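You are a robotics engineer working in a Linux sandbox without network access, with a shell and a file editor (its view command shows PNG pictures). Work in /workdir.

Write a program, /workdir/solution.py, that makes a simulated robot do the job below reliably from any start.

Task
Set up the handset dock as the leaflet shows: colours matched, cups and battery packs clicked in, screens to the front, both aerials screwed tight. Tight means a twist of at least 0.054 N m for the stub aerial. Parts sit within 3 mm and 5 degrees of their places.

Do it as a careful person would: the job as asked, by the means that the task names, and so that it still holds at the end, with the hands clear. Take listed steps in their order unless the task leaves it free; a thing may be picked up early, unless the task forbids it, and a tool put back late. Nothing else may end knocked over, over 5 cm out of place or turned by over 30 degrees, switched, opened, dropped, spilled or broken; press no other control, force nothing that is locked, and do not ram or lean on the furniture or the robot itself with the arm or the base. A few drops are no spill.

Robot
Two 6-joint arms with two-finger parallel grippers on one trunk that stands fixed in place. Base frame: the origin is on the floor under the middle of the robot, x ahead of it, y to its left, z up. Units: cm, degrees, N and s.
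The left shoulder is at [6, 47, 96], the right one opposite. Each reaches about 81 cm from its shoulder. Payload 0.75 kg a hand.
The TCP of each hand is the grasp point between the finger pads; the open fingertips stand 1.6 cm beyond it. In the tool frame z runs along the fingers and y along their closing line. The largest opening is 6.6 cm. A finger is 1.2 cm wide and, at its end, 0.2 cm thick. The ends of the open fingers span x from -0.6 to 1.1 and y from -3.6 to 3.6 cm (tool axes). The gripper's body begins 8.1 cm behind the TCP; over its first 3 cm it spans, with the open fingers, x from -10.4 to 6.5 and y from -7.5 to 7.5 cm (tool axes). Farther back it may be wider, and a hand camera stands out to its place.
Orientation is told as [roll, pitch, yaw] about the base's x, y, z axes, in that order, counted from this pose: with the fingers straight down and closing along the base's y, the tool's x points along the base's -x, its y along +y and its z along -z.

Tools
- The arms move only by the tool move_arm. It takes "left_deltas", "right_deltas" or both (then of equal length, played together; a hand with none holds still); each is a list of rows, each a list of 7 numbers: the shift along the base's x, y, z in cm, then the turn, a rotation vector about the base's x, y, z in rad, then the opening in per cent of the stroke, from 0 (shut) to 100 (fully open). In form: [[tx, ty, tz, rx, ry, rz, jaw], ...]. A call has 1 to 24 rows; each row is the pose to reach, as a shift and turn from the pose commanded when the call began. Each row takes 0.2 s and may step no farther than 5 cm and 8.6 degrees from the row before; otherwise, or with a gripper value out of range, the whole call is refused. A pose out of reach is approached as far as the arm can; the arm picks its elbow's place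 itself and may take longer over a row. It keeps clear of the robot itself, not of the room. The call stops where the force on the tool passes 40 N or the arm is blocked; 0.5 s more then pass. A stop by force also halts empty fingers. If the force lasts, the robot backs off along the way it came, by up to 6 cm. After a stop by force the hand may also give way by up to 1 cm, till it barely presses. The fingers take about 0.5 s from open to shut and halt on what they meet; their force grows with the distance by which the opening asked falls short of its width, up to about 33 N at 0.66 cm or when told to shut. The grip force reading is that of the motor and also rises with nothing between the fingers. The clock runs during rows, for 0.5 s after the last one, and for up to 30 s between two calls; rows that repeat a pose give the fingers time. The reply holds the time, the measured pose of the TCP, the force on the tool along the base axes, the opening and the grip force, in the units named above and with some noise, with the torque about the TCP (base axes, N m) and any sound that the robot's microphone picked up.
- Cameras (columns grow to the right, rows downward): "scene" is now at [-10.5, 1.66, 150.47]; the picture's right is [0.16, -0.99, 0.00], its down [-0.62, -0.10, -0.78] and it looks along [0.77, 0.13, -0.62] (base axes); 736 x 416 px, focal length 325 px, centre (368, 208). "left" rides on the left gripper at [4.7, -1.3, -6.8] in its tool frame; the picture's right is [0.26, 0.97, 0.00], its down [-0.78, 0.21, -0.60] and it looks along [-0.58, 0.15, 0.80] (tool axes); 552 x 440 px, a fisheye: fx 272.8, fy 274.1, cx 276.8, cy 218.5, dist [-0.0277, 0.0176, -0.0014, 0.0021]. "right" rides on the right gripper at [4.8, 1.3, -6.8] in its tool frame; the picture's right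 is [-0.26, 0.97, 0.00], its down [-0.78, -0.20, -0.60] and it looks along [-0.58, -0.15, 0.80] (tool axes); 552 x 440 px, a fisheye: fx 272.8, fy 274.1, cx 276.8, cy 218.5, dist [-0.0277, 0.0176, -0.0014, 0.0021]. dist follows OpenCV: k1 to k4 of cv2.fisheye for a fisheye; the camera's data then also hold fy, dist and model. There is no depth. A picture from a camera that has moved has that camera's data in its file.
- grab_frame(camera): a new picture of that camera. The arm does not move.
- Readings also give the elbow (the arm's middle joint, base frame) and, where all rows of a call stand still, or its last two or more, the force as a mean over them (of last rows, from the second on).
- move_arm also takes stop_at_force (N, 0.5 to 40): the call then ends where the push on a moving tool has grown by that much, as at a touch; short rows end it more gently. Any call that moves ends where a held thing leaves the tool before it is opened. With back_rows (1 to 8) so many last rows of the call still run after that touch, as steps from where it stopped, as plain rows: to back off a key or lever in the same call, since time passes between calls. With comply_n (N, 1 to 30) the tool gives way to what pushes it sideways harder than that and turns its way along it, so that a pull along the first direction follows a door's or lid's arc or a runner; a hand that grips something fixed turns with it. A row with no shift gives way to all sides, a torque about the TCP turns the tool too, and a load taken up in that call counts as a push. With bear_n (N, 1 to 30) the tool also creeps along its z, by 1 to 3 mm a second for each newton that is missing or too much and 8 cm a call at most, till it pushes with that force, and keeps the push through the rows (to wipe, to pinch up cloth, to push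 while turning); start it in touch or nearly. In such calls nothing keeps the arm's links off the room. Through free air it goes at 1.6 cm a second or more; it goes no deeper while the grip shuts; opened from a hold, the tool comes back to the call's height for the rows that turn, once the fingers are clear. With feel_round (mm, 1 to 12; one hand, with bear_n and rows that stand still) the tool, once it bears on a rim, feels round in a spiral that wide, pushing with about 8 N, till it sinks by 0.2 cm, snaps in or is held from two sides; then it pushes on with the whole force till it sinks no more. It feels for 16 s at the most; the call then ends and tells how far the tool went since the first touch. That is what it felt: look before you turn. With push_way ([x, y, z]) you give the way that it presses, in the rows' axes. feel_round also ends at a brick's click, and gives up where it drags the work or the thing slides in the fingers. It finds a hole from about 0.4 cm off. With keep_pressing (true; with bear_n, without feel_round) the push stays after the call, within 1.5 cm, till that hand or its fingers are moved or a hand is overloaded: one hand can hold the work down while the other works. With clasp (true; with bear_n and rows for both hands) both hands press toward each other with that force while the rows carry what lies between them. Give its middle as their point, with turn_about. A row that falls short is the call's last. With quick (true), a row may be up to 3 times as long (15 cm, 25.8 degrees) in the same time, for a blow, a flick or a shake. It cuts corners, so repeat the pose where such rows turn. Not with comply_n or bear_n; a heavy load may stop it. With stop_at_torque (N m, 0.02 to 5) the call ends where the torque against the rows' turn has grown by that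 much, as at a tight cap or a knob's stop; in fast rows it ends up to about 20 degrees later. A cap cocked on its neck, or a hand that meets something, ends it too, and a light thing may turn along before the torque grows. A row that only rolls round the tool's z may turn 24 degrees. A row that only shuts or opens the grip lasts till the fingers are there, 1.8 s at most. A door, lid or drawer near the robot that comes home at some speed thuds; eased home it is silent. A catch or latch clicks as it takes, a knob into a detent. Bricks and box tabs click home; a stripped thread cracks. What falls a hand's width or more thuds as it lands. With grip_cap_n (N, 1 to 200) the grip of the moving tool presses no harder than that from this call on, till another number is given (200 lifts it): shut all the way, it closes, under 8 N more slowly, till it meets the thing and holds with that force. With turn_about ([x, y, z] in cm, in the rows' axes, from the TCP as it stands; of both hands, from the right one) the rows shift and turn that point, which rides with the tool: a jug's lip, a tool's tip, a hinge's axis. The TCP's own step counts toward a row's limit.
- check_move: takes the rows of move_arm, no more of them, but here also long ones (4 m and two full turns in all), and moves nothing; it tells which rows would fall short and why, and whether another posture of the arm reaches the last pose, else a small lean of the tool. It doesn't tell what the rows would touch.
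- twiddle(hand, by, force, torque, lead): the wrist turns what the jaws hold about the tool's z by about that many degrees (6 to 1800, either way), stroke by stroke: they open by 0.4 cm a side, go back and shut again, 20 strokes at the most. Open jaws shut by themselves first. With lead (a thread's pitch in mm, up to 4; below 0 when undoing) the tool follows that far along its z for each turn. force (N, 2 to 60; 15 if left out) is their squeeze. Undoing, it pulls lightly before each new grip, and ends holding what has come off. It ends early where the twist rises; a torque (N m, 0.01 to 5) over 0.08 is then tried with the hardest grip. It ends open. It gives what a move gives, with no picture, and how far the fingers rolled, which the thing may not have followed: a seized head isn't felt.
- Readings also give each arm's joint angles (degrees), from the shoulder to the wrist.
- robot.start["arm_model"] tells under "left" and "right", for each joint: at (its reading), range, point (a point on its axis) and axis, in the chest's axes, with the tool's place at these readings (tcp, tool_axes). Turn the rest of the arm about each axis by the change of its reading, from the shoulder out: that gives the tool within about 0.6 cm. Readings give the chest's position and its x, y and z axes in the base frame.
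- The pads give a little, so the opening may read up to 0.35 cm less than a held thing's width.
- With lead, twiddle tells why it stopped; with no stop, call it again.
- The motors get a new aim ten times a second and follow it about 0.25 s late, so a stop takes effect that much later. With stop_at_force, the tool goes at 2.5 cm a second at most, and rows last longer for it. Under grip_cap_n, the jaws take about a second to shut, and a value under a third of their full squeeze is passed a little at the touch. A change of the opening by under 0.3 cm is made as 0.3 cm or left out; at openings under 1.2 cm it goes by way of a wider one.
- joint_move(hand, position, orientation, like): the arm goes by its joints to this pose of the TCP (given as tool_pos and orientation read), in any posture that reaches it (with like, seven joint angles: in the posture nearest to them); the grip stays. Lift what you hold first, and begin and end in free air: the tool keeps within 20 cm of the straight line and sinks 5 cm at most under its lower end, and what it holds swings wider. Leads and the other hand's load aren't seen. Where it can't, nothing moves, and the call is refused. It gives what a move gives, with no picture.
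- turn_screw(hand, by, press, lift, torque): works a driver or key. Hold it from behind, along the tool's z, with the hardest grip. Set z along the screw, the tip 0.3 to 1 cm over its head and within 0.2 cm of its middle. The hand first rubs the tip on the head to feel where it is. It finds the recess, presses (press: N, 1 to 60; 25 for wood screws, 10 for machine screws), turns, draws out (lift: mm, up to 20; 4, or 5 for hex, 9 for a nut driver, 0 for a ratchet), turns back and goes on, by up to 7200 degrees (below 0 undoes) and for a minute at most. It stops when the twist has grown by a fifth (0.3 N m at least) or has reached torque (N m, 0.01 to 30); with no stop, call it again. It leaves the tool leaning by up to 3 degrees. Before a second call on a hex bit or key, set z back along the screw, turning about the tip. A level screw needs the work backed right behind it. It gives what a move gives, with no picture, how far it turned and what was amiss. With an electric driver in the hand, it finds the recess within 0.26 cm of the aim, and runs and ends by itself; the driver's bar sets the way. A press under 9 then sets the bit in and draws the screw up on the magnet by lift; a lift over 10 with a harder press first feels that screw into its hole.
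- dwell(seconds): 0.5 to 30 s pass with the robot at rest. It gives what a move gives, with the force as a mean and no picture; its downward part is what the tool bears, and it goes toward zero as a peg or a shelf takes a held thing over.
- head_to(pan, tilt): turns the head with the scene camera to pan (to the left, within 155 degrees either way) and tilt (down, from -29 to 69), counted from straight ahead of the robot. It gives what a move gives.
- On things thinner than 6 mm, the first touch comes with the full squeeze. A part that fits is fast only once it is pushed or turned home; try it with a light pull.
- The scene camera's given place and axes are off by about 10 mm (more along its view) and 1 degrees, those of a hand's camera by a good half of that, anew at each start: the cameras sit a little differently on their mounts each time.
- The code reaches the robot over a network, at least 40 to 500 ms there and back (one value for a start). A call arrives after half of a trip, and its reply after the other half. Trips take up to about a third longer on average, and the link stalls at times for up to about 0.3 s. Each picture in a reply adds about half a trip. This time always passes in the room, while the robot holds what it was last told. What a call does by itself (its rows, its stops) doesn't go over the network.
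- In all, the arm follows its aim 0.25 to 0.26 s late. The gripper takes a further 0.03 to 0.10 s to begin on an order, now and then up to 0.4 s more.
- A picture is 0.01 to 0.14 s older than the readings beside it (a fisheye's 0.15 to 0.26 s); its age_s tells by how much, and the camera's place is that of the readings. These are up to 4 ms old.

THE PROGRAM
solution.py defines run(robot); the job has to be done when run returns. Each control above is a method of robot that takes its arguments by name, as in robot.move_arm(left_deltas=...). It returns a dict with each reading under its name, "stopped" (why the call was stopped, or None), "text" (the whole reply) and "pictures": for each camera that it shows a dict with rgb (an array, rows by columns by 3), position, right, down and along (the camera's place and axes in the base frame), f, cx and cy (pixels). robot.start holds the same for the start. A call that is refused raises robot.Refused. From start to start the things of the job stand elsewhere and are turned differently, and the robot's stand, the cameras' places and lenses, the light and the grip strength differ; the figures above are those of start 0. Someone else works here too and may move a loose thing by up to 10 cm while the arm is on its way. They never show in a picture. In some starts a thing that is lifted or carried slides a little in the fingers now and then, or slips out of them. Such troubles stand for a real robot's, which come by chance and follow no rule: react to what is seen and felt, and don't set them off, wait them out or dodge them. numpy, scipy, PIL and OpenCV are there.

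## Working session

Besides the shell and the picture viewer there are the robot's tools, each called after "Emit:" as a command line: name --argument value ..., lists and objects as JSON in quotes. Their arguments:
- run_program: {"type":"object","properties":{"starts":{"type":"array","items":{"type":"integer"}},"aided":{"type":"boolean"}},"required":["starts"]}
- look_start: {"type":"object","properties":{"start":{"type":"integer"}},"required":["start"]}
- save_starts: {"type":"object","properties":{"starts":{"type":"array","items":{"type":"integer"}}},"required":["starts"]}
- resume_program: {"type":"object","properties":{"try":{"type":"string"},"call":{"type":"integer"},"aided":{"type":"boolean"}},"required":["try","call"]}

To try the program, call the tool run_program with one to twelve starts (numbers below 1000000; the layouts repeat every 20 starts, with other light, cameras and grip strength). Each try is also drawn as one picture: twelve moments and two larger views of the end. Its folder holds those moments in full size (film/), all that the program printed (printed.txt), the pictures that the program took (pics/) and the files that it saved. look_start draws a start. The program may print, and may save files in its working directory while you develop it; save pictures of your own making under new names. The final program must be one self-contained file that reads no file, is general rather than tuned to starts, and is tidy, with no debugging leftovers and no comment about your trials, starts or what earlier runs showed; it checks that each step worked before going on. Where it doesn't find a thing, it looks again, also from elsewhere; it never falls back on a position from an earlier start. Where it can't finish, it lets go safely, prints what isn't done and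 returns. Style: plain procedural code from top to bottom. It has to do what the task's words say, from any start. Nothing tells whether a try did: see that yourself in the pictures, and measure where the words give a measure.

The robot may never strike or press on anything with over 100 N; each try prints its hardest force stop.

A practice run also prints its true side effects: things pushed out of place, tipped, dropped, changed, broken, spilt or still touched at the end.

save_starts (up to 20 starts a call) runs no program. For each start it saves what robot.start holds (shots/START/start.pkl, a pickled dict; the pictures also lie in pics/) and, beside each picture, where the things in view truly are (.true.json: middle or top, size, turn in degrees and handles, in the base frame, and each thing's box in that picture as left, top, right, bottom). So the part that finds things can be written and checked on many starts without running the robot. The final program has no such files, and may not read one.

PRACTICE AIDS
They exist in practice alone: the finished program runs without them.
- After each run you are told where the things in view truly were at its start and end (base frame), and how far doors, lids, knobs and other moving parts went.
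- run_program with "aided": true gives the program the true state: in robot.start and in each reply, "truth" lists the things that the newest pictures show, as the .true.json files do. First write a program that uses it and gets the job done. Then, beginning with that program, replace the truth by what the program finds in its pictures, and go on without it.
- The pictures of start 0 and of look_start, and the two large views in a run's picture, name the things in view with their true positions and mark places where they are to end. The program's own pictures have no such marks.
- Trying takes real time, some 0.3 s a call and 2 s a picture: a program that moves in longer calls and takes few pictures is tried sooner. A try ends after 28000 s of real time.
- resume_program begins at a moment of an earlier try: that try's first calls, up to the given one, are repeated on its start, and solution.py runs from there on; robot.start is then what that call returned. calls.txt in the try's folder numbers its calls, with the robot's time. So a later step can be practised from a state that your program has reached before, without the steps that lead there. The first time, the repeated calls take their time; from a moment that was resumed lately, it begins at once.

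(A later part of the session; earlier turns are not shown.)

View /tmp/v.png

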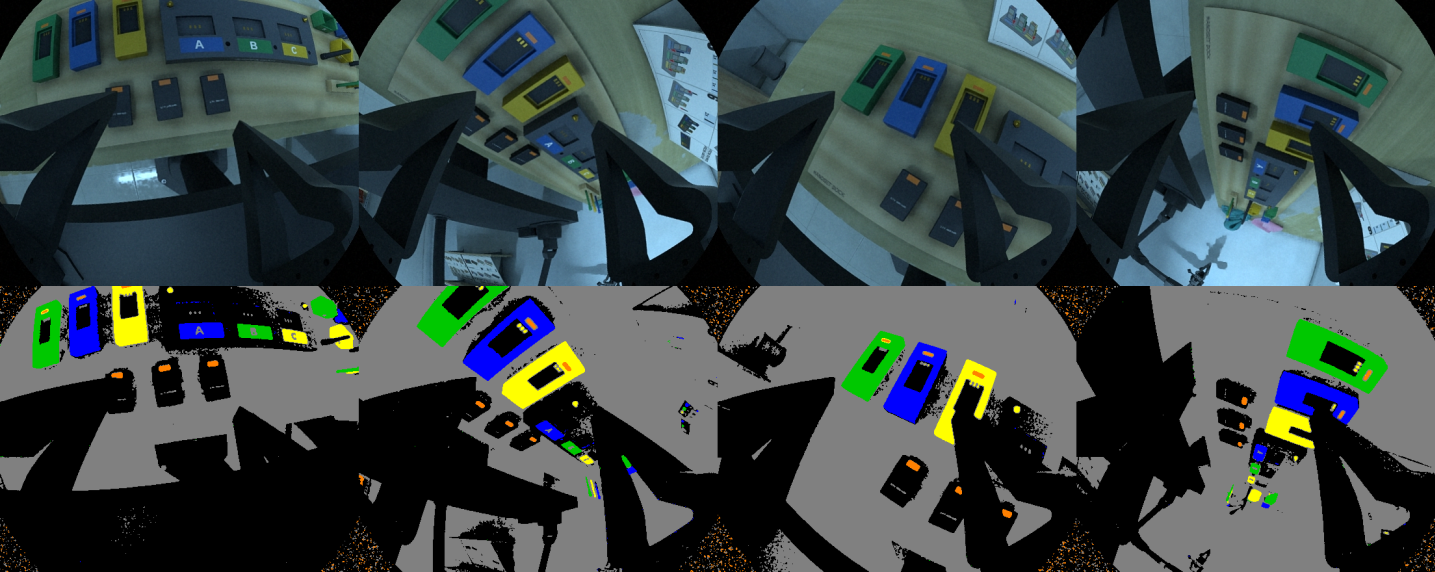

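Emit:
run_program --starts '[413,3009,416,533,596,579,535,574,560,532,577,551]' --aided true

```text
start 413: the program ran to its end; ended at 2362 s after 1109 calls; force stops 0; side effects: none; picture: runs/045_start413/film.png
truly, at the start (base frame, cm): blue handset middle [49.0, 26.5, 76.9], turned -88.0 degrees; blue stylus middle [36.2, -39.9, 81.0], turned -90.0 degrees; green handset middle [49.0, 35.0, 76.9], turned -92.0 degrees; green stylus middle [36.2, -28.9, 81.0], turned -90.0 degrees; yellow handset middle [49.0, 18.0, 76.9], turned -89.0 degrees; yellow stylus middle [36.2, -34.4, 81.0], turned -90.0 degrees; blue cup middle [53.0, -39.0, 77.7], turned -86.0 degrees; battery pack middle [34.5, 21.0, 76.5], turned -93.0 degrees; green cup middle [53.0, -28.5, 77.7], turned -93.0 degrees; battery pack middle [34.5, 13.0, 76.5], turned -88.0 degrees; yellow cup middle [45.8, -34.3, 77.7], turned -112.0 degrees; battery pack middle [34.5, 5.0, 76.5], turned -86.0 degrees; stub aerial middle [43.5, -26.5, 80.2], turned -90.0 degrees; stub aerial middle [43.5, -42.5, 80.2], turned -90.0 degrees; charging dock middle [46.5, -4.0, 77.6], turned -90.0 degrees; dock board middle [43.0, -4.0, 76.4], turned -90.0 degrees
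truly, at the end (base frame, cm): blue handset middle [44.6, 7.2, 85.1], turned 94.0 degrees; blue stylus middle [41.4, 2.0, 81.3], turned -1.0 degrees; green handset middle [45.4, -2.8, 85.1], turned 94.0 degrees; green stylus middle [42.1, -8.0, 81.3], turned -49.0 degrees; yellow handset middle [46.2, -12.7, 85.1], turned 95.0 degrees; yellow stylus middle [42.9, -17.9, 81.3], turned -111.0 degrees; blue cup middle [44.6, 7.2, 79.9], turned -86.0 degrees; battery pack middle [46.7, -2.7, 85.8], turned 94.0 degrees; green cup middle [45.3, -2.7, 79.9], turned -86.0 degrees; battery pack middle [45.9, 7.3, 85.8], turned 94.0 degrees; yellow cup middle [46.1, -12.7, 79.9], turned -85.0 degrees; battery pack middle [47.5, -12.5, 85.8], turned 95.0 degrees; stub aerial middle [48.7, 11.4, 83.4], turned -112.0 degrees; stub aerial middle [51.0, -18.2, 83.4], turned 5.0 degrees; teal t-shirt middle [37.1, -63.6, 78.7], its own corners (two of the hem, then the upper outer ends) [[37.0, -71.6, 75.2], [35.9, -64.2, 75.1], [46.4, -58.7, 75.1], [28.8, -69.0, 75.1]], the middle of its top edge [38.4, -55.2, 75.5], 19% lying open; washcloth middle [58.0, -59.8, 77.2], its own corners [[56.9, -64.6, 75.3], [64.1, -55.8, 75.3], [54.6, -57.7, 78.9], [48.7, -66.8, 75.3]], 28% lying open
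truly, parts that move: right drawer of the table slides from 0 (shut) to 310 (open) mm: 0 at the start, 0 to 0 on the way, 0 at the end; left drawer of the table slides from 0 (shut) to 310 (open) mm: 0 at the start, 0 to 0 on the way, 0 at the end
The styli lean by 0.9 degrees at most.
The left aerial took a twist of about 0.21 N m.
The right aerial took a twist of about 0.14 N m.
The styli lean by 0.5 degrees at most.
The dock is set up.

start 3009: the program ran to its end; ended at 3011 s after 1522 calls; force stops 0; side effects: none; picture: runs/045_start3009/film.png
truly, at the start (base frame, cm): blue handset middle [59.0, 31.5, 76.9], turned -88.0 degrees; blue stylus middle [46.2, -34.9, 81.0], turned -90.0 degrees; green handset middle [57.9, 40.9, 76.9], turned 113.0 degrees; green stylus middle [46.2, -23.9, 81.0], turned -90.0 degrees; yellow handset middle [59.0, 23.0, 76.9], turned -89.0 degrees; yellow stylus middle [46.2, -29.4, 81.0], turned -90.0 degrees; blue cup middle [62.2, -33.3, 77.7], turned -124.0 degrees; battery pack middle [44.5, 26.0, 76.5], turned -93.0 degrees; green cup middle [63.0, -23.5, 77.7], turned -93.0 degrees; battery pack middle [44.5, 18.0, 76.5], turned -88.0 degrees; yellow cup middle [54.5, -29.5, 77.7], turned -88.0 degrees; battery pack middle [44.5, 10.0, 76.5], turned -86.0 degrees; stub aerial middle [53.5, -21.5, 80.2], turned -90.0 degrees; stub aerial middle [53.5, -37.5, 80.2], turned -90.0 degrees; charging dock middle [56.5, 1.0, 77.6], turned -90.0 degrees; dock board middle [53.0, 1.0, 76.4], turned -90.0 degrees
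truly, at the end (base frame, cm): blue handset middle [56.7, 12.0, 85.1], turned 94.0 degrees; blue stylus middle [53.4, 6.7, 81.3], turned -125.0 degrees; green handset middle [57.4, 2.0, 85.1], turned 94.0 degrees; green stylus middle [54.3, -3.3, 81.3], turned -55.0 degrees; yellow handset middle [58.1, -7.9, 85.1], turned 95.0 degrees; yellow stylus middle [54.9, -13.2, 81.3], turned -71.0 degrees; blue cup middle [56.7, 12.0, 79.9], turned -86.0 degrees; battery pack middle [58.7, 2.1, 85.8], turned 94.0 degrees; green cup middle [57.4, 2.0, 79.9], turned -86.0 degrees; battery pack middle [58.0, 12.1, 85.8], turned 94.0 degrees; yellow cup middle [58.2, -8.0, 79.9], turned -86.0 degrees; battery pack middle [59.4, -7.8, 85.8], turned 95.0 degrees; stub aerial middle [60.8, 16.1, 83.4], turned -53.0 degrees; stub aerial middle [63.0, -13.4, 83.4], turned -105.0 degrees; teal t-shirt middle [47.1, -58.6, 78.7], its own corners (two of the hem, then the upper outer ends) [[47.1, -66.6, 75.2], [46.0, -59.2, 75.1], [56.5, -53.7, 75.1], [38.9, -64.0, 75.1]], the middle of its top edge [48.4, -50.2, 75.5], 19% lying open
truly, parts that move: left drawer of the table slides from 0 (shut) to 310 (open) mm: 0 at the start, 0 to 0 on the way, 0 at the end; right drawer of the table slides from 0 (shut) to 310 (open) mm: 0 at the start, 0 to 0 on the way, 0 at the end; brown mailer left front ear turns from 90 (shut) to 0 (open) degrees: -0 at the start, -0 to -0 on the way, -0 at the end
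At 822 s: stopped in row 4 (left hand): the held thing left the tool; the commanded pose is now the measured one
At 822 s: the yellow handset has left the fingers
At 832 s: looking for the yellow handset
At 1343 s: stopped in row 5 (left hand): the arm was blocked (hand on something outside); the commanded pose is now the measured one
The styli lean by 1.7 degrees at most.
The left aerial took a twist of about 0.17 N m.
The right aerial took a twist of about 0.10 N m.
The styli lean by 0.3 degrees at most.
The dock is set up.

start 416: the program ran to its end; ended at 2043 s after 1203 calls; force stops 0; side effects: none; picture: runs/045_start416/film.png
truly, at the start (base frame, cm): blue handset middle [49.0, 36.5, 76.9], turned -88.0 degrees; blue stylus middle [36.2, -29.9, 81.0], turned -90.0 degrees; green handset middle [49.0, 45.0, 76.9], turned -92.0 degrees; green stylus middle [36.2, -18.9, 81.0], turned -90.0 degrees; yellow handset middle [49.0, 28.0, 76.9], turned -89.0 degrees; yellow stylus middle [36.2, -24.4, 81.0], turned -90.0 degrees; blue cup middle [53.0, -29.0, 77.7], turned -86.0 degrees; battery pack middle [34.5, 31.0, 76.5], turned -93.0 degrees; green cup middle [53.0, -18.5, 77.7], turned -93.0 degrees; battery pack middle [34.5, 23.0, 76.5], turned -88.0 degrees; yellow cup middle [44.5, -24.5, 77.7], turned -88.0 degrees; battery pack middle [34.5, 15.0, 76.5], turned -86.0 degrees; stub aerial middle [43.5, -16.5, 80.2], turned -90.0 degrees; stub aerial middle [43.5, -32.5, 80.2], turned -90.0 degrees; dock board middle [43.0, 6.0, 76.4], turned -90.0 degrees; charging dock middle [46.5, 6.0, 77.6], turned -90.0 degrees
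truly, at the end (base frame, cm): blue handset middle [46.6, 16.9, 85.1], turned 89.0 degrees; blue stylus middle [42.8, 12.0, 81.3], turned -23.0 degrees; green handset middle [46.3, 6.9, 85.1], turned 89.0 degrees; green stylus middle [42.7, 2.0, 81.3], turned -67.0 degrees; yellow handset middle [46.1, -3.0, 85.1], turned 89.0 degrees; yellow stylus middle [42.4, -8.0, 81.3], turned -76.0 degrees; blue cup middle [46.6, 16.9, 79.9], turned -91.0 degrees; battery pack middle [47.6, 6.9, 85.8], turned 89.0 degrees; green cup middle [46.3, 6.9, 79.9], turned -91.0 degrees; yellow cup middle [46.1, -3.1, 79.9], turned -92.0 degrees; battery pack middle [47.4, -3.1, 85.8], turned 89.0 degrees; stub aerial middle [51.1, 20.6, 83.4], turned -142.0 degrees; stub aerial middle [50.4, -9.0, 83.4], turned -58.0 degrees; teal t-shirt middle [37.1, -53.6, 78.7], its own corners (two of the hem, then the upper outer ends) [[37.0, -61.6, 75.2], [36.0, -54.2, 75.1], [46.4, -48.7, 75.1], [28.8, -59.0, 75.1]], the middle of its top edge [38.4, -45.2, 75.5], 19% lying open; washcloth middle [58.0, -49.8, 77.2], its own corners [[56.9, -54.6, 75.3], [64.1, -45.8, 75.3], [54.6, -47.7, 78.9], [48.7, -56.8, 75.3]], 28% lying open
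truly, parts that move: left drawer of the table slides from 0 (shut) to 310 (open) mm: 0 at the start, 0 to 0 on the way, 0 at the end; right drawer of the table slides from 0 (shut) to 310 (open) mm: 0 at the start, 0 to 0 on the way, 0 at the end
At 262 s: looking for the blue cup
The styli lean by 0.3 degrees at most.
The left aerial took a twist of about 0.13 N m.
The right aerial took a twist of about 0.14 N m.
The styli lean by 0.6 degrees at most.
The dock is set up.

start 533: the program ran to its end; ended at 2533 s after 1236 calls; force stops 0; side effects: none; picture: runs/045_start533/film.png
truly, at the start (base frame, cm): blue handset middle [49.0, 26.5, 76.9], turned -88.0 degrees; blue stylus middle [36.2, -39.9, 81.0], turned -90.0 degrees; green handset middle [49.0, 35.0, 76.9], turned -92.0 degrees; green stylus middle [36.2, -28.9, 81.0], turned -90.0 degrees; yellow handset middle [49.0, 18.0, 76.9], turned -89.0 degrees; yellow stylus middle [36.2, -34.4, 81.0], turned -90.0 degrees; blue cup middle [53.0, -39.0, 77.7], turned -86.0 degrees; battery pack middle [34.5, 21.0, 76.5], turned -93.0 degrees; green cup middle [53.0, -28.5, 77.7], turned -93.0 degrees; battery pack middle [34.5, 13.0, 76.5], turned -88.0 degrees; yellow cup middle [45.8, -34.3, 77.7], turned -112.0 degrees; battery pack middle [34.5, 5.0, 76.5], turned -86.0 degrees; stub aerial middle [43.5, -26.5, 80.2], turned -90.0 degrees; stub aerial middle [43.5, -42.5, 80.2], turned -90.0 degrees; charging dock middle [46.5, -4.0, 77.6], turned -90.0 degrees; dock board middle [43.0, -4.0, 76.4], turned -90.0 degrees
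truly, at the end (base frame, cm): blue handset middle [45.0, 7.3, 85.1], turned 93.0 degrees; blue stylus middle [41.8, 2.1, 81.3], turned 14.0 degrees; green handset middle [45.8, -2.7, 85.1], turned 94.0 degrees; green stylus middle [42.6, -7.9, 81.3], turned -53.0 degrees; yellow handset middle [46.5, -12.6, 85.1], turned 94.0 degrees; yellow stylus middle [43.2, -17.8, 81.3], turned -52.0 degrees; blue cup middle [45.0, 7.3, 79.9], turned -86.0 degrees; battery pack middle [47.1, -2.6, 85.8], turned 94.0 degrees; green cup middle [45.8, -2.7, 79.9], turned -86.0 degrees; battery pack middle [46.3, 7.4, 85.8], turned 93.0 degrees; yellow cup middle [46.5, -12.7, 79.9], turned -85.0 degrees; battery pack middle [47.8, -12.5, 85.8], turned 94.0 degrees; stub aerial middle [49.1, 11.4, 83.4], turned -105.0 degrees; stub aerial middle [51.3, -18.1, 83.4], turned -50.0 degrees; teal t-shirt middle [37.1, -63.6, 78.7], its own corners (two of the hem, then the upper outer ends) [[37.1, -71.6, 75.2], [36.0, -64.2, 75.1], [46.5, -58.7, 75.1], [28.9, -69.0, 75.1]], the middle of its top edge [38.4, -55.2, 75.5], 19% lying open; washcloth middle [58.0, -59.8, 77.2], its own corners [[56.9, -64.6, 75.3], [64.1, -55.8, 75.3], [54.6, -57.7, 78.9], [48.7, -66.8, 75.3]], 28% lying open
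truly, parts that move: right drawer of the table slides from 0 (shut) to 310 (open) mm: 0 at the start, 0 to 0 on the way, 0 at the end; left drawer of the table slides from 0 (shut) to 310 (open) mm: 0 at the start, 0 to 0 on the way, 0 at the end
At 162 s: looking for the pack 3
The styli lean by 0.6 degrees at most.
The left aerial took a twist of about 0.12 N m.
The right aerial took a twist of about 0.14 N m.
The styli lean by 2.1 degrees at most.
The dock is set up.

start 596: the program ran to its end; ended at 2179 s after 1234 calls; force stops 0; side effects: none; picture: runs/045_start596/film.png
truly, at the start (base frame, cm): blue handset middle [49.0, 36.5, 76.9], turned -88.0 degrees; blue stylus middle [36.2, -29.9, 81.0], turned -90.0 degrees; green handset middle [49.0, 45.0, 76.9], turned -92.0 degrees; green stylus middle [36.2, -18.9, 81.0], turned -90.0 degrees; yellow handset middle [49.0, 28.0, 76.9], turned -89.0 degrees; yellow stylus middle [36.2, -24.4, 81.0], turned -90.0 degrees; blue cup middle [53.0, -29.0, 77.7], turned -86.0 degrees; battery pack middle [34.5, 31.0, 76.5], turned -93.0 degrees; green cup middle [53.0, -18.5, 77.7], turned -93.0 degrees; battery pack middle [34.5, 23.0, 76.5], turned -88.0 degrees; yellow cup middle [44.5, -24.5, 77.7], turned -88.0 degrees; battery pack middle [34.5, 15.0, 76.5], turned -86.0 degrees; stub aerial middle [43.5, -16.5, 80.2], turned -90.0 degrees; stub aerial middle [43.5, -32.5, 80.2], turned -90.0 degrees; charging dock middle [46.5, 6.0, 77.6], turned -90.0 degrees; dock board middle [43.0, 6.0, 76.4], turned -90.0 degrees
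truly, at the end (base frame, cm): blue handset middle [46.7, 17.1, 85.1], turned 90.0 degrees; blue stylus middle [43.1, 12.1, 81.3], turned -21.0 degrees; green handset middle [46.7, 7.1, 85.1], turned 90.0 degrees; green stylus middle [43.1, 2.1, 81.3], turned -59.0 degrees; yellow handset middle [46.7, -2.9, 85.1], turned 90.0 degrees; yellow stylus middle [43.2, -7.8, 81.3], turned -56.0 degrees; blue cup middle [46.7, 17.1, 79.9], turned -90.0 degrees; battery pack middle [48.0, 7.1, 85.8], turned 90.0 degrees; green cup middle [46.7, 7.1, 79.9], turned -90.0 degrees; yellow cup middle [46.7, -2.9, 79.9], turned -90.0 degrees; battery pack middle [48.0, -2.9, 85.8], turned 90.0 degrees; stub aerial middle [51.2, -8.7, 83.4], turned -66.0 degrees; teal t-shirt middle [37.1, -53.6, 78.7], its own corners (two of the hem, then the upper outer ends) [[37.0, -61.6, 75.2], [36.0, -54.2, 75.1], [46.4, -48.7, 75.1], [28.8, -59.0, 75.1]], the middle of its top edge [38.4, -45.2, 75.5], 19% lying open; washcloth middle [58.0, -49.8, 77.2], its own corners [[56.9, -54.6, 75.3], [64.1, -45.8, 75.3], [54.6, -47.7, 78.9], [48.7, -56.8, 75.3]], 28% lying open
truly, parts that move: left drawer of the table slides from 0 (shut) to 310 (open) mm: 0 at the start, 0 to 0 on the way, 0 at the end; right drawer of the table slides from 0 (shut) to 310 (open) mm: 0 at the start, 0 to 0 on the way, 0 at the end
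The styli lean by 0.9 degrees at most.
The left aerial took a twist of about 0.16 N m.
The right aerial took a twist of about 0.10 N m.
The styli lean by 1.4 degrees at most.
The dock is set up.

start 579: the program ran to its end; ended at 1682 s after 929 calls; force stops 0; side effects: none; picture: runs/045_start579/film.png
truly, at the start (base frame, cm): blue handset middle [44.0, 31.5, 76.9], turned -88.0 degrees; blue stylus middle [31.2, -34.9, 81.0], turned -90.0 degrees; green handset middle [44.0, 40.0, 76.9], turned -92.0 degrees; green stylus middle [31.2, -23.9, 81.0], turned -90.0 degrees; yellow handset middle [44.0, 23.0, 76.9], turned -89.0 degrees; yellow stylus middle [31.2, -29.4, 81.0], turned -90.0 degrees; blue cup middle [48.0, -37.2, 77.7], turned -114.0 degrees; battery pack middle [29.5, 26.0, 76.5], turned -93.0 degrees; green cup middle [48.0, -23.5, 77.7], turned -93.0 degrees; battery pack middle [29.5, 18.0, 76.5], turned -88.0 degrees; yellow cup middle [39.7, -31.0, 77.7], turned 54.0 degrees; battery pack middle [29.5, 10.0, 76.5], turned -86.0 degrees; stub aerial middle [38.5, -21.5, 80.2], turned -90.0 degrees; stub aerial middle [38.5, -37.5, 80.2], turned -90.0 degrees; charging dock middle [41.5, 1.0, 77.6], turned -90.0 degrees; dock board middle [38.0, 1.0, 76.4], turned -90.0 degrees
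truly, at the end (base frame, cm): blue handset middle [41.7, 12.0, 85.1], turned 89.0 degrees; blue stylus middle [38.1, 7.0, 81.3], turned 1.0 degrees; green handset middle [41.6, 2.0, 85.1], turned 89.0 degrees; green stylus middle [37.9, -2.9, 81.3], turned -77.0 degrees; yellow handset middle [41.5, -8.0, 85.1], turned 89.0 degrees; yellow stylus middle [37.8, -12.9, 81.3], turned 6.0 degrees; blue cup middle [41.8, 12.0, 79.9], turned -91.0 degrees; battery pack middle [42.9, 2.0, 85.8], turned 89.0 degrees; green cup middle [41.6, 2.0, 79.9], turned -91.0 degrees; yellow cup middle [41.5, -8.0, 79.9], turned -91.0 degrees; battery pack middle [42.8, -8.0, 85.8], turned 89.0 degrees; stub aerial middle [46.3, 15.8, 83.4], turned -124.0 degrees; stub aerial middle [45.8, -13.8, 83.4], turned -11.0 degrees; teal t-shirt middle [32.1, -58.6, 78.7], its own corners (two of the hem, then the upper outer ends) [[32.0, -66.6, 75.2], [31.0, -59.2, 75.1], [41.4, -53.7, 75.1], [23.8, -64.0, 75.1]], the middle of its top edge [33.4, -50.2, 75.5], 19% lying open; washcloth middle [53.0, -54.8, 77.2], its own corners [[51.9, -59.6, 75.3], [59.1, -50.8, 75.3], [49.6, -52.7, 78.9], [43.7, -61.8, 75.3]], 28% lying open
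At 922 s: the yellow stylus is set aside for a new grasp
At 927 s: looking for the yellow stylus
The styli lean by 0.4 degrees at most.
The left aerial took a twist of about 0.11 N m.
The right aerial took a twist of about 0.09 N m.
The styli lean by 0.6 degrees at most.
The dock is set up.

start 535: the program ran to its end; ended at 1861 s after 998 calls; force stops 0; side effects: none; picture: runs/045_start535/film.png
truly, at the start (base frame, cm): blue handset middle [49.0, 36.5, 76.9], turned -88.0 degrees; blue stylus middle [36.2, -29.9, 81.0], turned -90.0 degrees; green handset middle [49.0, 45.0, 76.9], turned -92.0 degrees; green stylus middle [36.2, -18.9, 81.0], turned -90.0 degrees; yellow handset middle [49.0, 28.0, 76.9], turned -89.0 degrees; yellow stylus middle [36.2, -24.4, 81.0], turned -90.0 degrees; blue cup middle [52.7, -31.4, 77.7], turned -150.0 degrees; battery pack middle [34.5, 31.0, 76.5], turned -93.0 degrees; green cup middle [53.0, -18.5, 77.7], turned -93.0 degrees; battery pack middle [32.7, 22.4, 76.5], turned 54.0 degrees; yellow cup middle [43.5, -25.7, 77.7], turned 19.0 degrees; battery pack middle [34.5, 15.0, 76.5], turned -86.0 degrees; stub aerial middle [43.5, -16.5, 80.2], turned -90.0 degrees; stub aerial middle [43.5, -32.5, 80.2], turned -90.0 degrees; charging dock middle [46.5, 6.0, 77.6], turned -90.0 degrees; dock board middle [43.0, 6.0, 76.4], turned -90.0 degrees
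truly, at the end (base frame, cm): blue handset middle [46.2, 17.1, 85.1], turned 91.0 degrees; blue stylus middle [42.7, 12.0, 81.3], turned -35.0 degrees; green handset middle [46.3, 7.0, 85.1], turned 91.0 degrees; green stylus middle [42.8, 2.0, 81.3], turned -79.0 degrees; yellow handset middle [46.4, -2.9, 85.1], turned 91.0 degrees; yellow stylus middle [42.8, -8.0, 81.3], turned -77.0 degrees; blue cup middle [46.2, 17.1, 79.9], turned -89.0 degrees; battery pack middle [47.6, 7.1, 85.8], turned 91.0 degrees; green cup middle [46.3, 7.1, 79.9], turned -89.0 degrees; yellow cup middle [46.4, -2.9, 79.9], turned -89.0 degrees; battery pack middle [47.7, -2.9, 85.8], turned 91.0 degrees; stub aerial middle [50.6, 20.9, 83.4], turned -142.0 degrees; stub aerial middle [50.8, -8.7, 83.4], turned -62.0 degrees; teal t-shirt middle [37.1, -53.6, 78.7], its own corners (two of the hem, then the upper outer ends) [[37.0, -61.6, 75.2], [36.0, -54.2, 75.1], [46.4, -48.7, 75.1], [28.8, -59.0, 75.1]], the middle of its top edge [38.4, -45.2, 75.5], 19% lying open; washcloth middle [58.0, -49.8, 77.2], its own corners [[56.9, -54.6, 75.3], [64.1, -45.8, 75.3], [54.6, -47.7, 78.9], [48.7, -56.8, 75.3]], 28% lying open
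truly, parts that move: left drawer of the table slides from 0 (shut) to 310 (open) mm: 0 at the start, 0 to 0 on the way, 0 at the end; right drawer of the table slides from 0 (shut) to 310 (open) mm: 0 at the start, 0 to 0 on the way, 0 at the end
The styli lean by 1.2 degrees at most.
The left aerial took a twist of about 0.10 N m.
The right aerial took a twist of about 0.08 N m.
The styli lean by 1.1 degrees at most.
The dock is set up.

start 574: the program ran to its end; ended at 3114 s after 1760 calls; force stops 0; side effects: none; picture: runs/045_start574/film.png
truly, at the start (base frame, cm): blue handset middle [59.0, 26.5, 76.9], turned -88.0 degrees; blue stylus middle [46.2, -39.9, 81.0], turned -90.0 degrees; green handset middle [59.0, 35.0, 76.9], turned -92.0 degrees; green stylus middle [46.2, -28.9, 81.0], turned -90.0 degrees; yellow handset middle [59.0, 18.0, 76.9], turned -89.0 degrees; yellow stylus middle [46.2, -34.4, 81.0], turned -90.0 degrees; blue cup middle [63.2, -40.8, 77.7], turned 136.0 degrees; battery pack middle [44.5, 21.0, 76.5], turned -93.0 degrees; green cup middle [63.0, -28.5, 77.7], turned -93.0 degrees; battery pack middle [44.5, 13.0, 76.5], turned -88.0 degrees; yellow cup middle [54.5, -34.5, 77.7], turned -88.0 degrees; battery pack middle [44.5, 5.0, 76.5], turned -86.0 degrees; stub aerial middle [53.5, -26.5, 80.2], turned -90.0 degrees; stub aerial middle [53.5, -42.5, 80.2], turned -90.0 degrees; dock board middle [53.0, -4.0, 76.4], turned -90.0 degrees; charging dock middle [56.5, -4.0, 77.6], turned -90.0 degrees
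truly, at the end (base frame, cm): blue handset middle [54.4, 6.5, 85.1], turned 92.0 degrees; blue stylus middle [50.9, 1.5, 81.3], turned -136.0 degrees; green handset middle [54.7, -3.4, 85.1], turned 92.0 degrees; green stylus middle [51.3, -8.5, 81.3], turned -54.0 degrees; yellow handset middle [55.0, -13.3, 85.1], turned 92.0 degrees; yellow stylus middle [51.5, -18.5, 81.3], turned -81.0 degrees; blue cup middle [54.3, 6.6, 79.9], turned -88.0 degrees; battery pack middle [56.0, -3.3, 85.8], turned 92.0 degrees; green cup middle [54.6, -3.4, 79.9], turned -88.0 degrees; battery pack middle [55.7, 6.6, 85.8], turned 92.0 degrees; yellow cup middle [55.0, -13.4, 79.9], turned -88.0 degrees; battery pack middle [56.3, -13.3, 85.8], turned 92.0 degrees; stub aerial middle [58.6, 10.5, 83.4], turned -91.0 degrees; stub aerial middle [59.6, -19.1, 83.4], turned -68.0 degrees; teal t-shirt middle [47.1, -63.6, 78.7], its own corners (two of the hem, then the upper outer ends) [[47.0, -71.6, 75.2], [45.9, -64.2, 75.1], [56.4, -58.7, 75.1], [38.8, -69.0, 75.1]], the middle of its top edge [48.4, -55.3, 75.5], 19% lying open
truly, parts that move: left drawer of the table slides from 0 (shut) to 310 (open) mm: 0 at the start, 0 to 0 on the way, 0 at the end; right drawer of the table slides from 0 (shut) to 310 (open) mm: 0 at the start, 0 to 0 on the way, 0 at the end; brown mailer left front ear turns from 90 (shut) to 0 (open) degrees: -0 at the start, -0 to -0 on the way, -0 at the end
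At 152 s: looking for the blue stylus
At 251 s: looking for the green cup
The styli lean by 1.6 degrees at most.
The left aerial took a twist of about 0.13 N m.
The right aerial took a twist of about 0.12 N m.
The styli lean by 0.3 degrees at most.
The dock is set up.

start 560: the program ran to its end; ended at 3059 s after 1659 calls; force stops 0; side effects: none; picture: runs/045_start560/film.png
truly, at the start (base frame, cm): blue handset middle [59.0, 31.5, 76.9], turned -88.0 degrees; blue stylus middle [46.2, -34.9, 81.0], turned -90.0 degrees; green handset middle [59.0, 40.0, 76.9], turned -92.0 degrees; green stylus middle [46.2, -23.9, 81.0], turned -90.0 degrees; yellow handset middle [59.0, 23.0, 76.9], turned -89.0 degrees; yellow stylus middle [46.2, -29.4, 81.0], turned -90.0 degrees; blue cup middle [63.0, -34.0, 77.7], turned -86.0 degrees; battery pack middle [44.5, 26.0, 76.5], turned -93.0 degrees; green cup middle [63.0, -23.5, 77.7], turned -93.0 degrees; battery pack middle [44.5, 18.0, 76.5], turned -88.0 degrees; yellow cup middle [54.5, -29.5, 77.7], turned -88.0 degrees; battery pack middle [44.5, 10.0, 76.5], turned -86.0 degrees; stub aerial middle [53.5, -21.5, 80.2], turned -90.0 degrees; stub aerial middle [53.5, -37.5, 80.2], turned -90.0 degrees; dock board middle [53.0, 1.0, 76.4], turned -90.0 degrees; charging dock middle [56.5, 1.0, 77.6], turned -90.0 degrees
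truly, at the end (base frame, cm): blue handset middle [56.4, 12.2, 85.1], turned 92.0 degrees; blue stylus middle [53.0, 7.1, 81.3], turned -121.0 degrees; green handset middle [56.9, 2.3, 85.1], turned 92.0 degrees; green stylus middle [53.5, -2.9, 81.3], turned -54.0 degrees; yellow handset middle [57.3, -7.7, 85.1], turned 93.0 degrees; yellow stylus middle [54.0, -12.9, 81.3], turned -55.0 degrees; blue cup middle [56.4, 12.2, 79.9], turned -88.0 degrees; battery pack middle [58.2, 2.3, 85.8], turned 92.0 degrees; green cup middle [56.9, 2.2, 79.9], turned -88.0 degrees; battery pack middle [57.7, 12.2, 85.8], turned 92.0 degrees; yellow cup middle [57.3, -7.8, 79.9], turned -87.0 degrees; battery pack middle [58.6, -7.6, 85.8], turned 93.0 degrees; stub aerial middle [60.6, 16.2, 83.4], turned -74.0 degrees; stub aerial middle [62.0, -13.4, 83.4], turned -70.0 degrees; teal t-shirt middle [47.1, -58.6, 78.7], its own corners (two of the hem, then the upper outer ends) [[47.0, -66.6, 75.2], [46.0, -59.2, 75.1], [56.4, -53.7, 75.1], [38.8, -64.0, 75.1]], the middle of its top edge [48.4, -50.3, 75.5], 19% lying open
truly, parts that move: left drawer of the table slides from 0 (shut) to 310 (open) mm: 0 at the start, 0 to 0 on the way, 0 at the end; right drawer of the table slides from 0 (shut) to 310 (open) mm: 0 at the start, 0 to 0 on the way, 0 at the end; brown mailer left front ear turns from 90 (shut) to 0 (open) degrees: -0 at the start, -0 to -0 on the way, -0 at the end
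At 151 s: looking for the blue stylus
At 259 s: looking for the green cup
At 1258 s: stopped in row 5 (left hand): the arm was blocked (hand on something outside); the commanded pose is now the measured one
At 1331 s: stopped in row 4 (left hand): the arm was blocked (hand on something outside); the commanded pose is now the measured one
The styli lean by 1.7 degrees at most.
The left aerial took a twist of about 0.15 N m.
The right aerial took a twist of about 0.19 N m.
The styli lean by 0.7 degrees at most.
The dock is set up.

start 532: the program ran to its end; ended at 2121 s after 1205 calls; force stops 0; side effects: none; picture: runs/045_start532/film.png
truly, at the start (base frame, cm): blue handset middle [49.0, 26.5, 76.9], turned -88.0 degrees; blue stylus middle [36.2, -39.9, 81.0], turned -90.0 degrees; green handset middle [49.0, 35.0, 76.9], turned -92.0 degrees; green stylus middle [36.2, -28.9, 81.0], turned -90.0 degrees; yellow handset middle [49.0, 18.0, 76.9], turned -89.0 degrees; yellow stylus middle [36.2, -34.4, 81.0], turned -90.0 degrees; blue cup middle [53.0, -39.0, 77.7], turned -86.0 degrees; battery pack middle [34.5, 21.0, 76.5], turned -93.0 degrees; green cup middle [53.0, -28.5, 77.7], turned -93.0 degrees; battery pack middle [33.7, 11.6, 76.5], turned 77.0 degrees; yellow cup middle [43.5, -33.1, 77.7], turned 179.0 degrees; battery pack middle [34.5, 5.0, 76.5], turned -86.0 degrees; stub aerial middle [43.5, -26.5, 80.2], turned -90.0 degrees; stub aerial middle [43.5, -42.5, 80.2], turned -90.0 degrees; charging dock middle [46.5, -4.0, 77.6], turned -90.0 degrees; dock board middle [43.0, -4.0, 76.4], turned -90.0 degrees
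truly, at the end (base frame, cm): blue handset middle [44.0, 7.2, 85.1], turned 95.0 degrees; blue stylus middle [40.9, 1.9, 81.3], turned 7.0 degrees; green handset middle [45.0, -2.7, 85.1], turned 96.0 degrees; green stylus middle [41.8, -8.0, 81.3], turned -47.0 degrees; yellow handset middle [45.9, -12.7, 85.1], turned 96.0 degrees; yellow stylus middle [43.0, -17.9, 81.3], turned 39.0 degrees; blue cup middle [44.0, 7.2, 79.9], turned -85.0 degrees; battery pack middle [46.3, -2.6, 85.8], turned 96.0 degrees; green cup middle [45.0, -2.7, 79.9], turned -84.0 degrees; yellow cup middle [45.9, -12.7, 79.9], turned -84.0 degrees; battery pack middle [47.2, -12.5, 85.8], turned 96.0 degrees; stub aerial middle [48.0, 11.4, 83.4], turned -118.0 degrees; stub aerial middle [50.9, -18.0, 83.4], turned -22.0 degrees; teal t-shirt middle [37.1, -63.6, 78.7], its own corners (two of the hem, then the upper outer ends) [[37.0, -71.6, 75.2], [35.9, -64.2, 75.1], [46.4, -58.7, 75.1], [28.8, -69.0, 75.1]], the middle of its top edge [38.4, -55.2, 75.5], 19% lying open; washcloth middle [58.0, -59.8, 77.2], its own corners [[56.9, -64.6, 75.3], [64.1, -55.8, 75.3], [54.6, -57.7, 78.9], [48.7, -66.8, 75.3]], 28% lying open
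truly, parts that move: left drawer of the table slides from 0 (shut) to 310 (open) mm: 0 at the start, 0 to 0 on the way, 0 at the end; right drawer of the table slides from 0 (shut) to 310 (open) mm: 0 at the start, 0 to 0 on the way, 0 at the end; brown mailer left front ear turns from 90 (shut) to 0 (open) degrees: -0 at the start, -0 to -0 on the way, -0 at the end
The styli lean by 2.9 degrees at most.
The left aerial took a twist of about 0.14 N m.
The right aerial took a twist of about 0.15 N m.
The styli lean by 2.6 degrees at most.
The dock is set up.

start 577: the program ran to its end; ended at 2286 s after 1302 calls; force stops 0; side effects: none; picture: runs/045_start577/film.png
truly, at the start (base frame, cm): blue handset middle [49.0, 26.5, 76.9], turned -88.0 degrees; blue stylus middle [36.2, -39.9, 81.0], turned -90.0 degrees; green handset middle [49.0, 35.0, 76.9], turned -92.0 degrees; green stylus middle [36.2, -28.9, 81.0], turned -90.0 degrees; yellow handset middle [49.0, 18.0, 76.9], turned -89.0 degrees; yellow stylus middle [36.2, -34.4, 81.0], turned -90.0 degrees; blue cup middle [53.1, -37.3, 77.7], turned 83.0 degrees; battery pack middle [34.5, 21.0, 76.5], turned -93.0 degrees; green cup middle [53.0, -28.5, 77.7], turned -93.0 degrees; battery pack middle [33.1, 13.4, 76.5], turned -90.0 degrees; yellow cup middle [44.5, -34.5, 77.7], turned -88.0 degrees; battery pack middle [34.5, 5.0, 76.5], turned -86.0 degrees; stub aerial middle [43.5, -26.5, 80.2], turned -90.0 degrees; stub aerial middle [43.5, -42.5, 80.2], turned -90.0 degrees; charging dock middle [46.5, -4.0, 77.6], turned -90.0 degrees; dock board middle [43.0, -4.0, 76.4], turned -90.0 degrees
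truly, at the end (base frame, cm): blue handset middle [45.4, 7.1, 85.1], turned 92.0 degrees; blue stylus middle [41.9, 2.0, 81.3], turned -9.0 degrees; green handset middle [45.8, -2.9, 85.1], turned 93.0 degrees; green stylus middle [42.4, -8.1, 81.3], turned -41.0 degrees; yellow handset middle [46.2, -12.8, 85.1], turned 93.0 degrees; yellow stylus middle [42.9, -18.0, 81.3], turned -39.0 degrees; blue cup middle [45.3, 7.1, 79.9], turned -87.0 degrees; battery pack middle [47.1, -2.9, 85.8], turned 93.0 degrees; green cup middle [45.8, -2.9, 79.9], turned -87.0 degrees; yellow cup middle [46.2, -12.9, 79.9], turned -87.0 degrees; battery pack middle [47.5, -12.8, 85.8], turned 93.0 degrees; stub aerial middle [49.6, 11.1, 83.4], turned -98.0 degrees; stub aerial middle [50.9, -18.5, 83.4], turned 22.0 degrees; teal t-shirt middle [37.1, -63.6, 78.7], its own corners (two of the hem, then the upper outer ends) [[37.0, -71.6, 75.2], [35.9, -64.2, 75.1], [46.4, -58.7, 75.1], [28.8, -69.0, 75.1]], the middle of its top edge [38.4, -55.2, 75.5], 19% lying open; washcloth middle [58.0, -59.8, 77.2], its own corners [[56.9, -64.6, 75.3], [64.1, -55.8, 75.3], [54.6, -57.7, 78.9], [48.7, -66.8, 75.3]], 28% lying open
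truly, parts that move: left drawer of the table slides from 0 (shut) to 310 (open) mm: 0 at the start, 0 to 0 on the way, 0 at the end; right drawer of the table slides from 0 (shut) to 310 (open) mm: 0 at the start, 0 to 0 on the way, 0 at the end
At 152 s: looking for the blue stylus
At 327 s: stopped in row 5 (right hand): the held thing left the tool; the commanded pose is now the measured one
At 333 s: the green cup is set aside for a new grasp
The styli lean by 1.6 degrees at most.
The left aerial took a twist of about 0.15 N m.
The right aerial took a twist of about 0.16 N m.
The styli lean by 0.8 degrees at most.
The dock is set up.

start 551: the program ran to its end; ended at 3243 s after 1686 calls; force stops 0; side effects: none; picture: runs/045_start551/film.png
truly, at the start (base frame, cm): blue handset middle [59.0, 26.5, 76.9], turned -88.0 degrees; blue stylus middle [46.2, -39.9, 81.0], turned -90.0 degrees; green handset middle [57.7, 36.3, 76.9], turned 103.0 degrees; green stylus middle [46.2, -28.9, 81.0], turned -90.0 degrees; yellow handset middle [59.0, 18.0, 76.9], turned -89.0 degrees; yellow stylus middle [46.2, -34.4, 81.0], turned -90.0 degrees; blue cup middle [63.0, -39.0, 77.7], turned -86.0 degrees; battery pack middle [44.5, 21.0, 76.5], turned -93.0 degrees; green cup middle [63.0, -28.5, 77.7], turned -93.0 degrees; battery pack middle [44.5, 13.0, 76.5], turned -88.0 degrees; yellow cup middle [54.5, -34.5, 77.7], turned -88.0 degrees; battery pack middle [44.5, 5.0, 76.5], turned -86.0 degrees; stub aerial middle [53.5, -26.5, 80.2], turned -90.0 degrees; stub aerial middle [53.5, -42.5, 80.2], turned -90.0 degrees; dock board middle [53.0, -4.0, 76.4], turned -90.0 degrees; charging dock middle [56.5, -4.0, 77.6],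 turned -90.0 degrees
truly, at the end (base frame, cm): blue handset middle [57.1, 6.1, 85.1], turned 88.0 degrees; blue stylus middle [53.4, 1.2, 81.3], turned -146.0 degrees; green handset middle [56.8, -3.9, 85.1], turned 89.0 degrees; green stylus middle [53.1, -8.8, 81.3], turned -59.0 degrees; yellow handset middle [56.6, -13.9, 85.1], turned 89.0 degrees; yellow stylus middle [52.8, -18.8, 81.3], turned -14.0 degrees; blue cup middle [57.1, 6.1, 79.9], turned -92.0 degrees; battery pack middle [58.1, -3.9, 85.8], turned 89.0 degrees; green cup middle [56.8, -3.9, 79.9], turned -92.0 degrees; battery pack middle [58.4, 6.0, 85.8], turned 88.0 degrees; yellow cup middle [56.5, -13.9, 79.9], turned -91.0 degrees; battery pack middle [57.9, -13.9, 85.8], turned 89.0 degrees; stub aerial middle [61.6, 9.8, 83.4], turned -70.0 degrees; stub aerial middle [60.8, -19.8, 83.4], turned -91.0 degrees; teal t-shirt middle [47.1, -63.6, 78.7], its own corners (two of the hem, then the upper outer ends) [[47.0, -71.6, 75.2], [45.9, -64.2, 75.1], [56.4, -58.7, 75.1], [38.8, -69.0, 75.1]], the middle of its top edge [48.4, -55.3, 75.5], 19% lying open
truly, parts that move: left drawer of the table slides from 0 (shut) to 310 (open) mm: 0 at the start, 0 to 0 on the way, 0 at the end; right drawer of the table slides from 0 (shut) to 310 (open) mm: 0 at the start, 0 to 0 on the way, 0 at the end; brown mailer left front ear turns from 90 (shut) to 0 (open) degrees: -0 at the start, -0 to -0 on the way, -0 at the end
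At 173 s: looking for the blue cup
At 205 s: looking for the blue stylus
At 793 s: the green handset is set aside for a new grasp
The styli lean by 1.2 degrees at most.
The left aerial took a twist of about 0.14 N m.
The right aerial took a twist of about 0.11 N m.
The styli lean by 1.1 degrees at most.
The dock is set up.
```

```bash
cd /workdir && python3 dev/up.py 045 | cut -c1-330; for d in runs/045_*; do echo "$d $(grep -c NOPICK $d/log.txt) nopick; forget: $(grep FORGET $d/log.txt | sed 's/.*FORGET//' | tr '\n' ',') | $(grep STYLI $d/log.txt | tail -1 | sed 's/.*STYLI//') lean passes $(grep -c 'LEAN blue' $d/log.txt)"; done
```

```text
first 7/12 (<2: 4) inplace 52/77 (<2: 46)
tilt [(0, '12/12 (<2: 12)'), (10, '12/15 (<2: 12)'), (20, '11/21 (<2: 9)'), (30, '17/29 (<2: 13)')]
height [(-1, '23/39 (<2: 18)'), (0.05, '14/21 (<2: 14)'), (0.1, '13/15 (<2: 13)'), (0.15, '2/2 (<2: 1)'), (0.2, '0/0 (<2: 0)'), (0.25, '0/0 (<2: 0)')]
err [(0, '10/12 (<2: 9)'), (0.02, '17/27 (<2: 16)'), (0.04, '21/31 (<2: 17)'), (0.06, '4/6 (<2: 4)'), (0.1, '0/1 (<2: 0)')]
roll [(0, '7/13 (<2: 7)'), (0.02, '14/24 (<2: 12)'), (0.05, '22/28 (<2: 18)'), (0.08, '9/12 (<2: 9)')]
F [(0, '16/23 (<2: 14)'), (4, '15/21 (<2: 14)'), (8, '18/27 (<2: 15)'), (12, '3/6 (<2: 3)')]
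pitch [(-1, '12/19 (<2: 9)'), (-0.3, '6/6 (<2: 6)'), (-0.1, '12/12 (<2: 12)'), (0.1, '6/9 (<2: 6)'), (0.3, '16/31 (<2: 13)')]
gap [(0, '0/0 (<2: 0)'), (0.9, '6/8 (<2: 6)'), (0.95, '46/69 (<2: 40)'), (1, '0/0 (<2: 0)')]
300 4/6 (<2: 4); 413 3/7 (<2: 2); 416 4/6 (<2: 4); 532 7/7 (<2: 7); 533 8/10 (<2: 8); 535 1/1 (<2: 1); 551 2/3 (<2: 2); 560 7/7 (<2: 5); 574 6/13 (<2: 4); 577 6/8 (<2: 5); 579 0/0 (<2: 0); 596 4/9 (<2: 4); 
runs/045_start3009 1 nopick; forget:  yellow handset, yellow handset, |  {'g': 0, 'y': 0, 'b': 0} lean passes 6
runs/045_start413 1 nopick; forget:  |  {'g': 0, 'y': 0, 'b': 0} lean passes 5
runs/045_start416 1 nopick; forget:  blue cup, blue cup, |  {'g': 0, 'y': 0, 'b': 0} lean passes 6
runs/045_start532 0 nopick; forget:  |  {'g': 0, 'y': 2, 'b': 0} lean passes 8
runs/045_start533 0 nopick; forget:  pack 3, |  {'g': 0, 'y': 1, 'b': 0} lean passes 9
runs/045_start535 2 nopick; forget:  |  {'g': 0, 'y': 0, 'b': 0} lean passes 3
runs/045_start551 0 nopick; forget:  blue cup, blue stylus, |  {'g': 0, 'y': 0, 'b': 0} lean passes 4
runs/045_start560 1 nopick; forget:  blue stylus, green cup, |  {'g': 0, 'y': 0, 'b': 1} lean passes 7
runs/045_start574 0 nopick; forget:  blue stylus, green cup, |  {'g': 0, 'y': 0, 'b': 0} lean passes 8
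runs/045_start577 1 nopick; forget:  blue stylus, |  {'g': 0, 'y': 0, 'b': 0} lean passes 7
runs/045_start579 0 nopick; forget:  yellow stylus, yellow stylus, |  {'g': 0, 'y': 0, 'b': 0} lean passes 2
runs/045_start596 0 nopick; forget:  |  {'g': 0, 'y': 1, 'b': 0} lean passes 7
```

```bash
cd /workdir && grep -n -B4 -A3 "blocked" runs/045_start560/log.txt | cut -c1-170 | head -24; echo ----; grep -B9 -A3 "ASIDE" runs/045_start579/log.txt | cut -c1-170; echo ----;  grep -B40 "ASIDE" runs/045_start551/log.txt | grep -v TRUTH | cut -c1-150 | head -24
```

```text
717-[731 1251s cpu60]      shoved 0.97 [ 0.01  0.76 -0.05] [ 0.16 -9.89  0.  ] [-2.6, 15.3, 1.6] [-15.07 -36.01   0.29]
718-[732 1252s cpu60]      shoved 1.21 [ 0.04  0.93 -0.06] [  0.08 -11.46   0.  ] [-11.1, 18.1, 6.1] [-15.06 -36.02   0.29]
719-[733 1254s cpu60]      shoved 1.29 [-0.02 -0.34  0.34] [  0.12 -10.89   0.  ] [-5.5, 17.0, 8.7] [-15.06 -36.05   0.27]
720-[734 1256s cpu60]      shoved 2.63 [0.17 0.48 0.36] [ -0.16 -11.71   0.  ] [-9.5, 18.5, 8.7] [-15.04 -36.06   0.26]
721:[735 1258s cpu60]   !! move_arm stopped in row 5 (left hand): the arm was blocked (hand on something outside); the commanded pose is now the measured one ['stopped in
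722-[745 1277s cpu60]     fit 187 [745] | dock 0.35 776 [ 0.4   0.63 -0.  ] [-0.  -0.  -0.3] cam [-0.   -0.    0.13] [ 0. -0. -0.]
723-[745 1277s cpu60]       TRUTH  dock [ 1.3 11.2  2. ] mine-true [ 0.22 -3.86 -0.02] yaw -1.0 tilt 0
724-[745 1277s cpu61]     fit 188 [745] | dock 0.90 792 [-1.88 -0.95 -0.  ] [-0.  -0.  -9.4] cam [0.01 0.   0.  ] [ 0. -0.  0.]
--
743-[770 1325s cpu63]      shoved 1.03 [-0.21 -0.63  0.34] [ -0.28 -10.6    0.  ] [-1.7, 15.0, 1.9] [-14.97 -36.05   0.3 ]
744-[771 1326s cpu63]      shoved 2.66 [0.03 0.4  0.35] [ -0.33 -11.28   0.  ] [-10.7, 19.8, 9.6] [-14.96 -36.07   0.29]
745-[772 1328s cpu63]      shoved 3.26 [0.14 0.46 0.38] [ -0.57 -12.05   0.  ] [-7.9, 19.7, 10.1] [-14.96 -36.09   0.29]
746-[773 1330s cpu63]      shoved 3.8 [0.12 0.16 0.39] [ -0.77 -12.32   0.  ] [-6.1, 20.0, 7.3] [-14.96 -36.11   0.29]
747:[774 1331s cpu63]   !! move_arm stopped in row 4 (left hand): the arm was blocked (hand on something outside); the commanded pose is now the measured one ['stopped in
748-[784 1349s cpu63]     fit 192 [784] | dock 0.98 838 [-0.12  1.64 -0.  ] [ 0.  -0.  -0.9] cam [ 0.   -0.01  0.01] [-0.1  0.  -0. ]
749-[784 1349s cpu63]       TRUTH  dock [1.3 7.3 2. ] mine-true [ 0.04 -0.03 -0.02] yaw -1.0 tilt 0
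750-[784 1349s cpu63] DOCK [ 1.33  7.26 -0.01 -0.    0.   -0.02]
----
[547 922s cpu52]       TRUTH  yellow stylus [ -3.7 -13.9  11.1] mine-true [-0.01 -0.01 -1.62] yaw 99.0 tilt 1
[547 922s cpu52]     fit 182 [547] | yellow stylus 0.48 30 [0.01 0.02 0.  ] [ 0.5 -0.1 -0. ] cam [ 0. -0. -0.] [-0. -0. -0.]
[547 922s cpu52]       TRUTH  yellow stylus [ -3.7 -13.9  11.1] mine-true [-0.03 -0.01 -2.2 ] yaw 99.0 tilt 1
[547 922s cpu52]     fit 183 [547] | yellow stylus 0.43 41 [-0.04  0.01 -0.05] [-0.1 -0.7 -0. ] cam [ 0. -0.  0.] [-0. -0. -0.]
[547 922s cpu52]       TRUTH  yellow stylus [ -3.7 -13.9  11.1] mine-true [-0.11 -0.05 -2.84] yaw 99.0 tilt 1
[547 922s cpu52]     fit 184 [547] | yellow stylus 0.41 50 [-0.02  0.03 -0.01] [-0.4 -0.4 -0. ] cam [ 0. -0.  0.] [-0. -0. -0.]
[547 922s cpu52]       TRUTH  yellow stylus [ -3.7 -13.9  11.1] mine-true [-0.11 -0.05 -3.39] yaw 99.0 tilt 1
[547 922s cpu52]     fit 185 [547] | yellow stylus 0.41 56 [-0.01  0.04 -0.01] [-0.5 -0.4 -0. ] cam [ 0. -0.  0.] [-0. -0. -0.]
[547 922s cpu52]       TRUTH  yellow stylus [ -3.7 -13.9  11.1] mine-true [-0.12 -0.07 -3.97] yaw 99.0 tilt 1
[547 922s cpu52] ASIDE yellow stylus 0.67
[547 922s cpu52] FORGET yellow stylus
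[549 927s cpu52]    STYLI {'g': 1, 'y': 5}
[550 927s cpu53]     fit 186 [550] | dock 0.96 888 [ 0.07  0.03 -0.  ] [-0.   0.   0.2] cam [-0. -0.  0.] [ 0. -0. -0.]
----
[359 733s cpu42]     fit 141 [359] | dock 0.91 94 [-0.05  0.03 -0.  ] [0.  0.  0.3] cam [ 0.02 -0.01  0.07] [-0.  -0.1 -0. ]
[359 733s cpu42] ATTEMPT green handset right [0. 0. 0.] [0. 0. 0.]
[363 738s cpu43]     fit 142 [363] | green handset 0.96 453 [-0.04  0.02 -0.04] [0.  0.1 0.9] cam [ 0. -0.  0.] [-0. -0. -0.]
[363 738s cpu43]     fit 143 [363] | dock 0.95 99 [-0.03 -0.   -0.  ] [-0.  -0.  -0.2] cam [0.01 0.   0.03] [0. 0. 0.]
[368 744s cpu43]        hover [-0.06  0.03  3.65] [0.1 0.2 0. ] F [-3. -6. -3.] gap 5.15
[369 746s cpu43]        lower 2.92 0 [-0.02  0.04  3.14] [ 0.1 -0.1 -0.2] F [-2. -2.  2.] gap 5.15
[370 747s cpu43]        lower 1.93 0 [0.1  0.03 1.95] [-0.4 -0.   0.3] F [-4. -6.  1.] gap 5.15
[371 748s cpu43]        lower 0.97 0 [0.2  0.03 1.58] [-0.1 -0.5 -0.1] F [-5. -3.  4.] gap 5.15
[372 749s cpu43]        lower 0.97 3 [0.21 0.03 1.51] [-0.4 -0.6  0.3] F [-8. -9. 10.] gap 5.15
[373 750s cpu43]        lower 0.97 7 [0.22 0.03 1.49] [-0.4 -0.6  0.4] F [-6. -8. 12.] gap 5.15
[375 754s cpu43] ATTEMPT green handset right [0. 0. 0.] [0. 0. 0.]
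[377 755s cpu43]     fit 144 [377] | green handset 0.96 451 [-0.02 -0.02  0.01] [0.3 2.5 0.2] cam [ 0.  0. -0.] [-0. -0.  0.]
[377 755s cpu43]     fit 145 [377] | dock 0.95 106 [0.   0.01 0.  ] [-0.  -0.   0.1] cam [-0.   -0.   -0.02] [ 0.  0. -0.]
[380 759s cpu43]        hover [0.03 0.06 3.86] [ 0.1 -0.1  0.1] F [-2. -2.  1.] gap 5.15
[381 761s cpu43]        lower 2.92 0 [0.09 0.01 3.24] [-0.1 -0.3 -0.1] F [-0.  0.  2.] gap 5.15
[382 762s cpu43]        lower 2.92 1.5 [-0.04  0.07  3.06] [ 0.2 -0.  -0. ] F [-0.  1.  3.] gap 5.15
[383 763s cpu43]        lower 1.93 0 [0.23 0.11 3.03] [ 0.  -0.8 -0. ] F [-8. -9.  7.] gap 5.15
[384 765s cpu43]        lower 1.93 3 [-0.02 -0.02  1.66] [-0.   0.2 -0.1] F [-3. -3.  4.] gap 5.15
[385 766s cpu43]        lower 0.97 0 [ 0.2  -0.01  1.55] [-0.3 -0.3  0.3] F [-5. -7.  3.] gap 5.15
[386 767s cpu43]        lower 0.97 3 [ 0.22 -0.02  1.54] [-0.4 -0.5  0.2] F [-5. -6.  7.] gap 5.15
[387 768s cpu43]        lower 0.97 7 [0.25 0.   1.46] [-0.7 -0.8  0.5] F [-1. -4. 10.] gap 5.15
[389 772s cpu43] ATTEMPT green handset right [0. 0. 0.] [0. 0. 0.]
[391 773s cpu43]     fit 146 [391] | green handset 0.95 451 [-0.03  0.06 -0.01] [ 0.3  2.7 -0.1] cam [ 0. -0.  0.] [-0. -0. -0.]
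[391 773s cpu43]     fit 147 [391] | dock 0.95 94 [ 0.01  0.02 -0.  ] [-0.  -0.  -0.2] cam [-0.01 -0.01  0.02] [0. 0. 0.]
```

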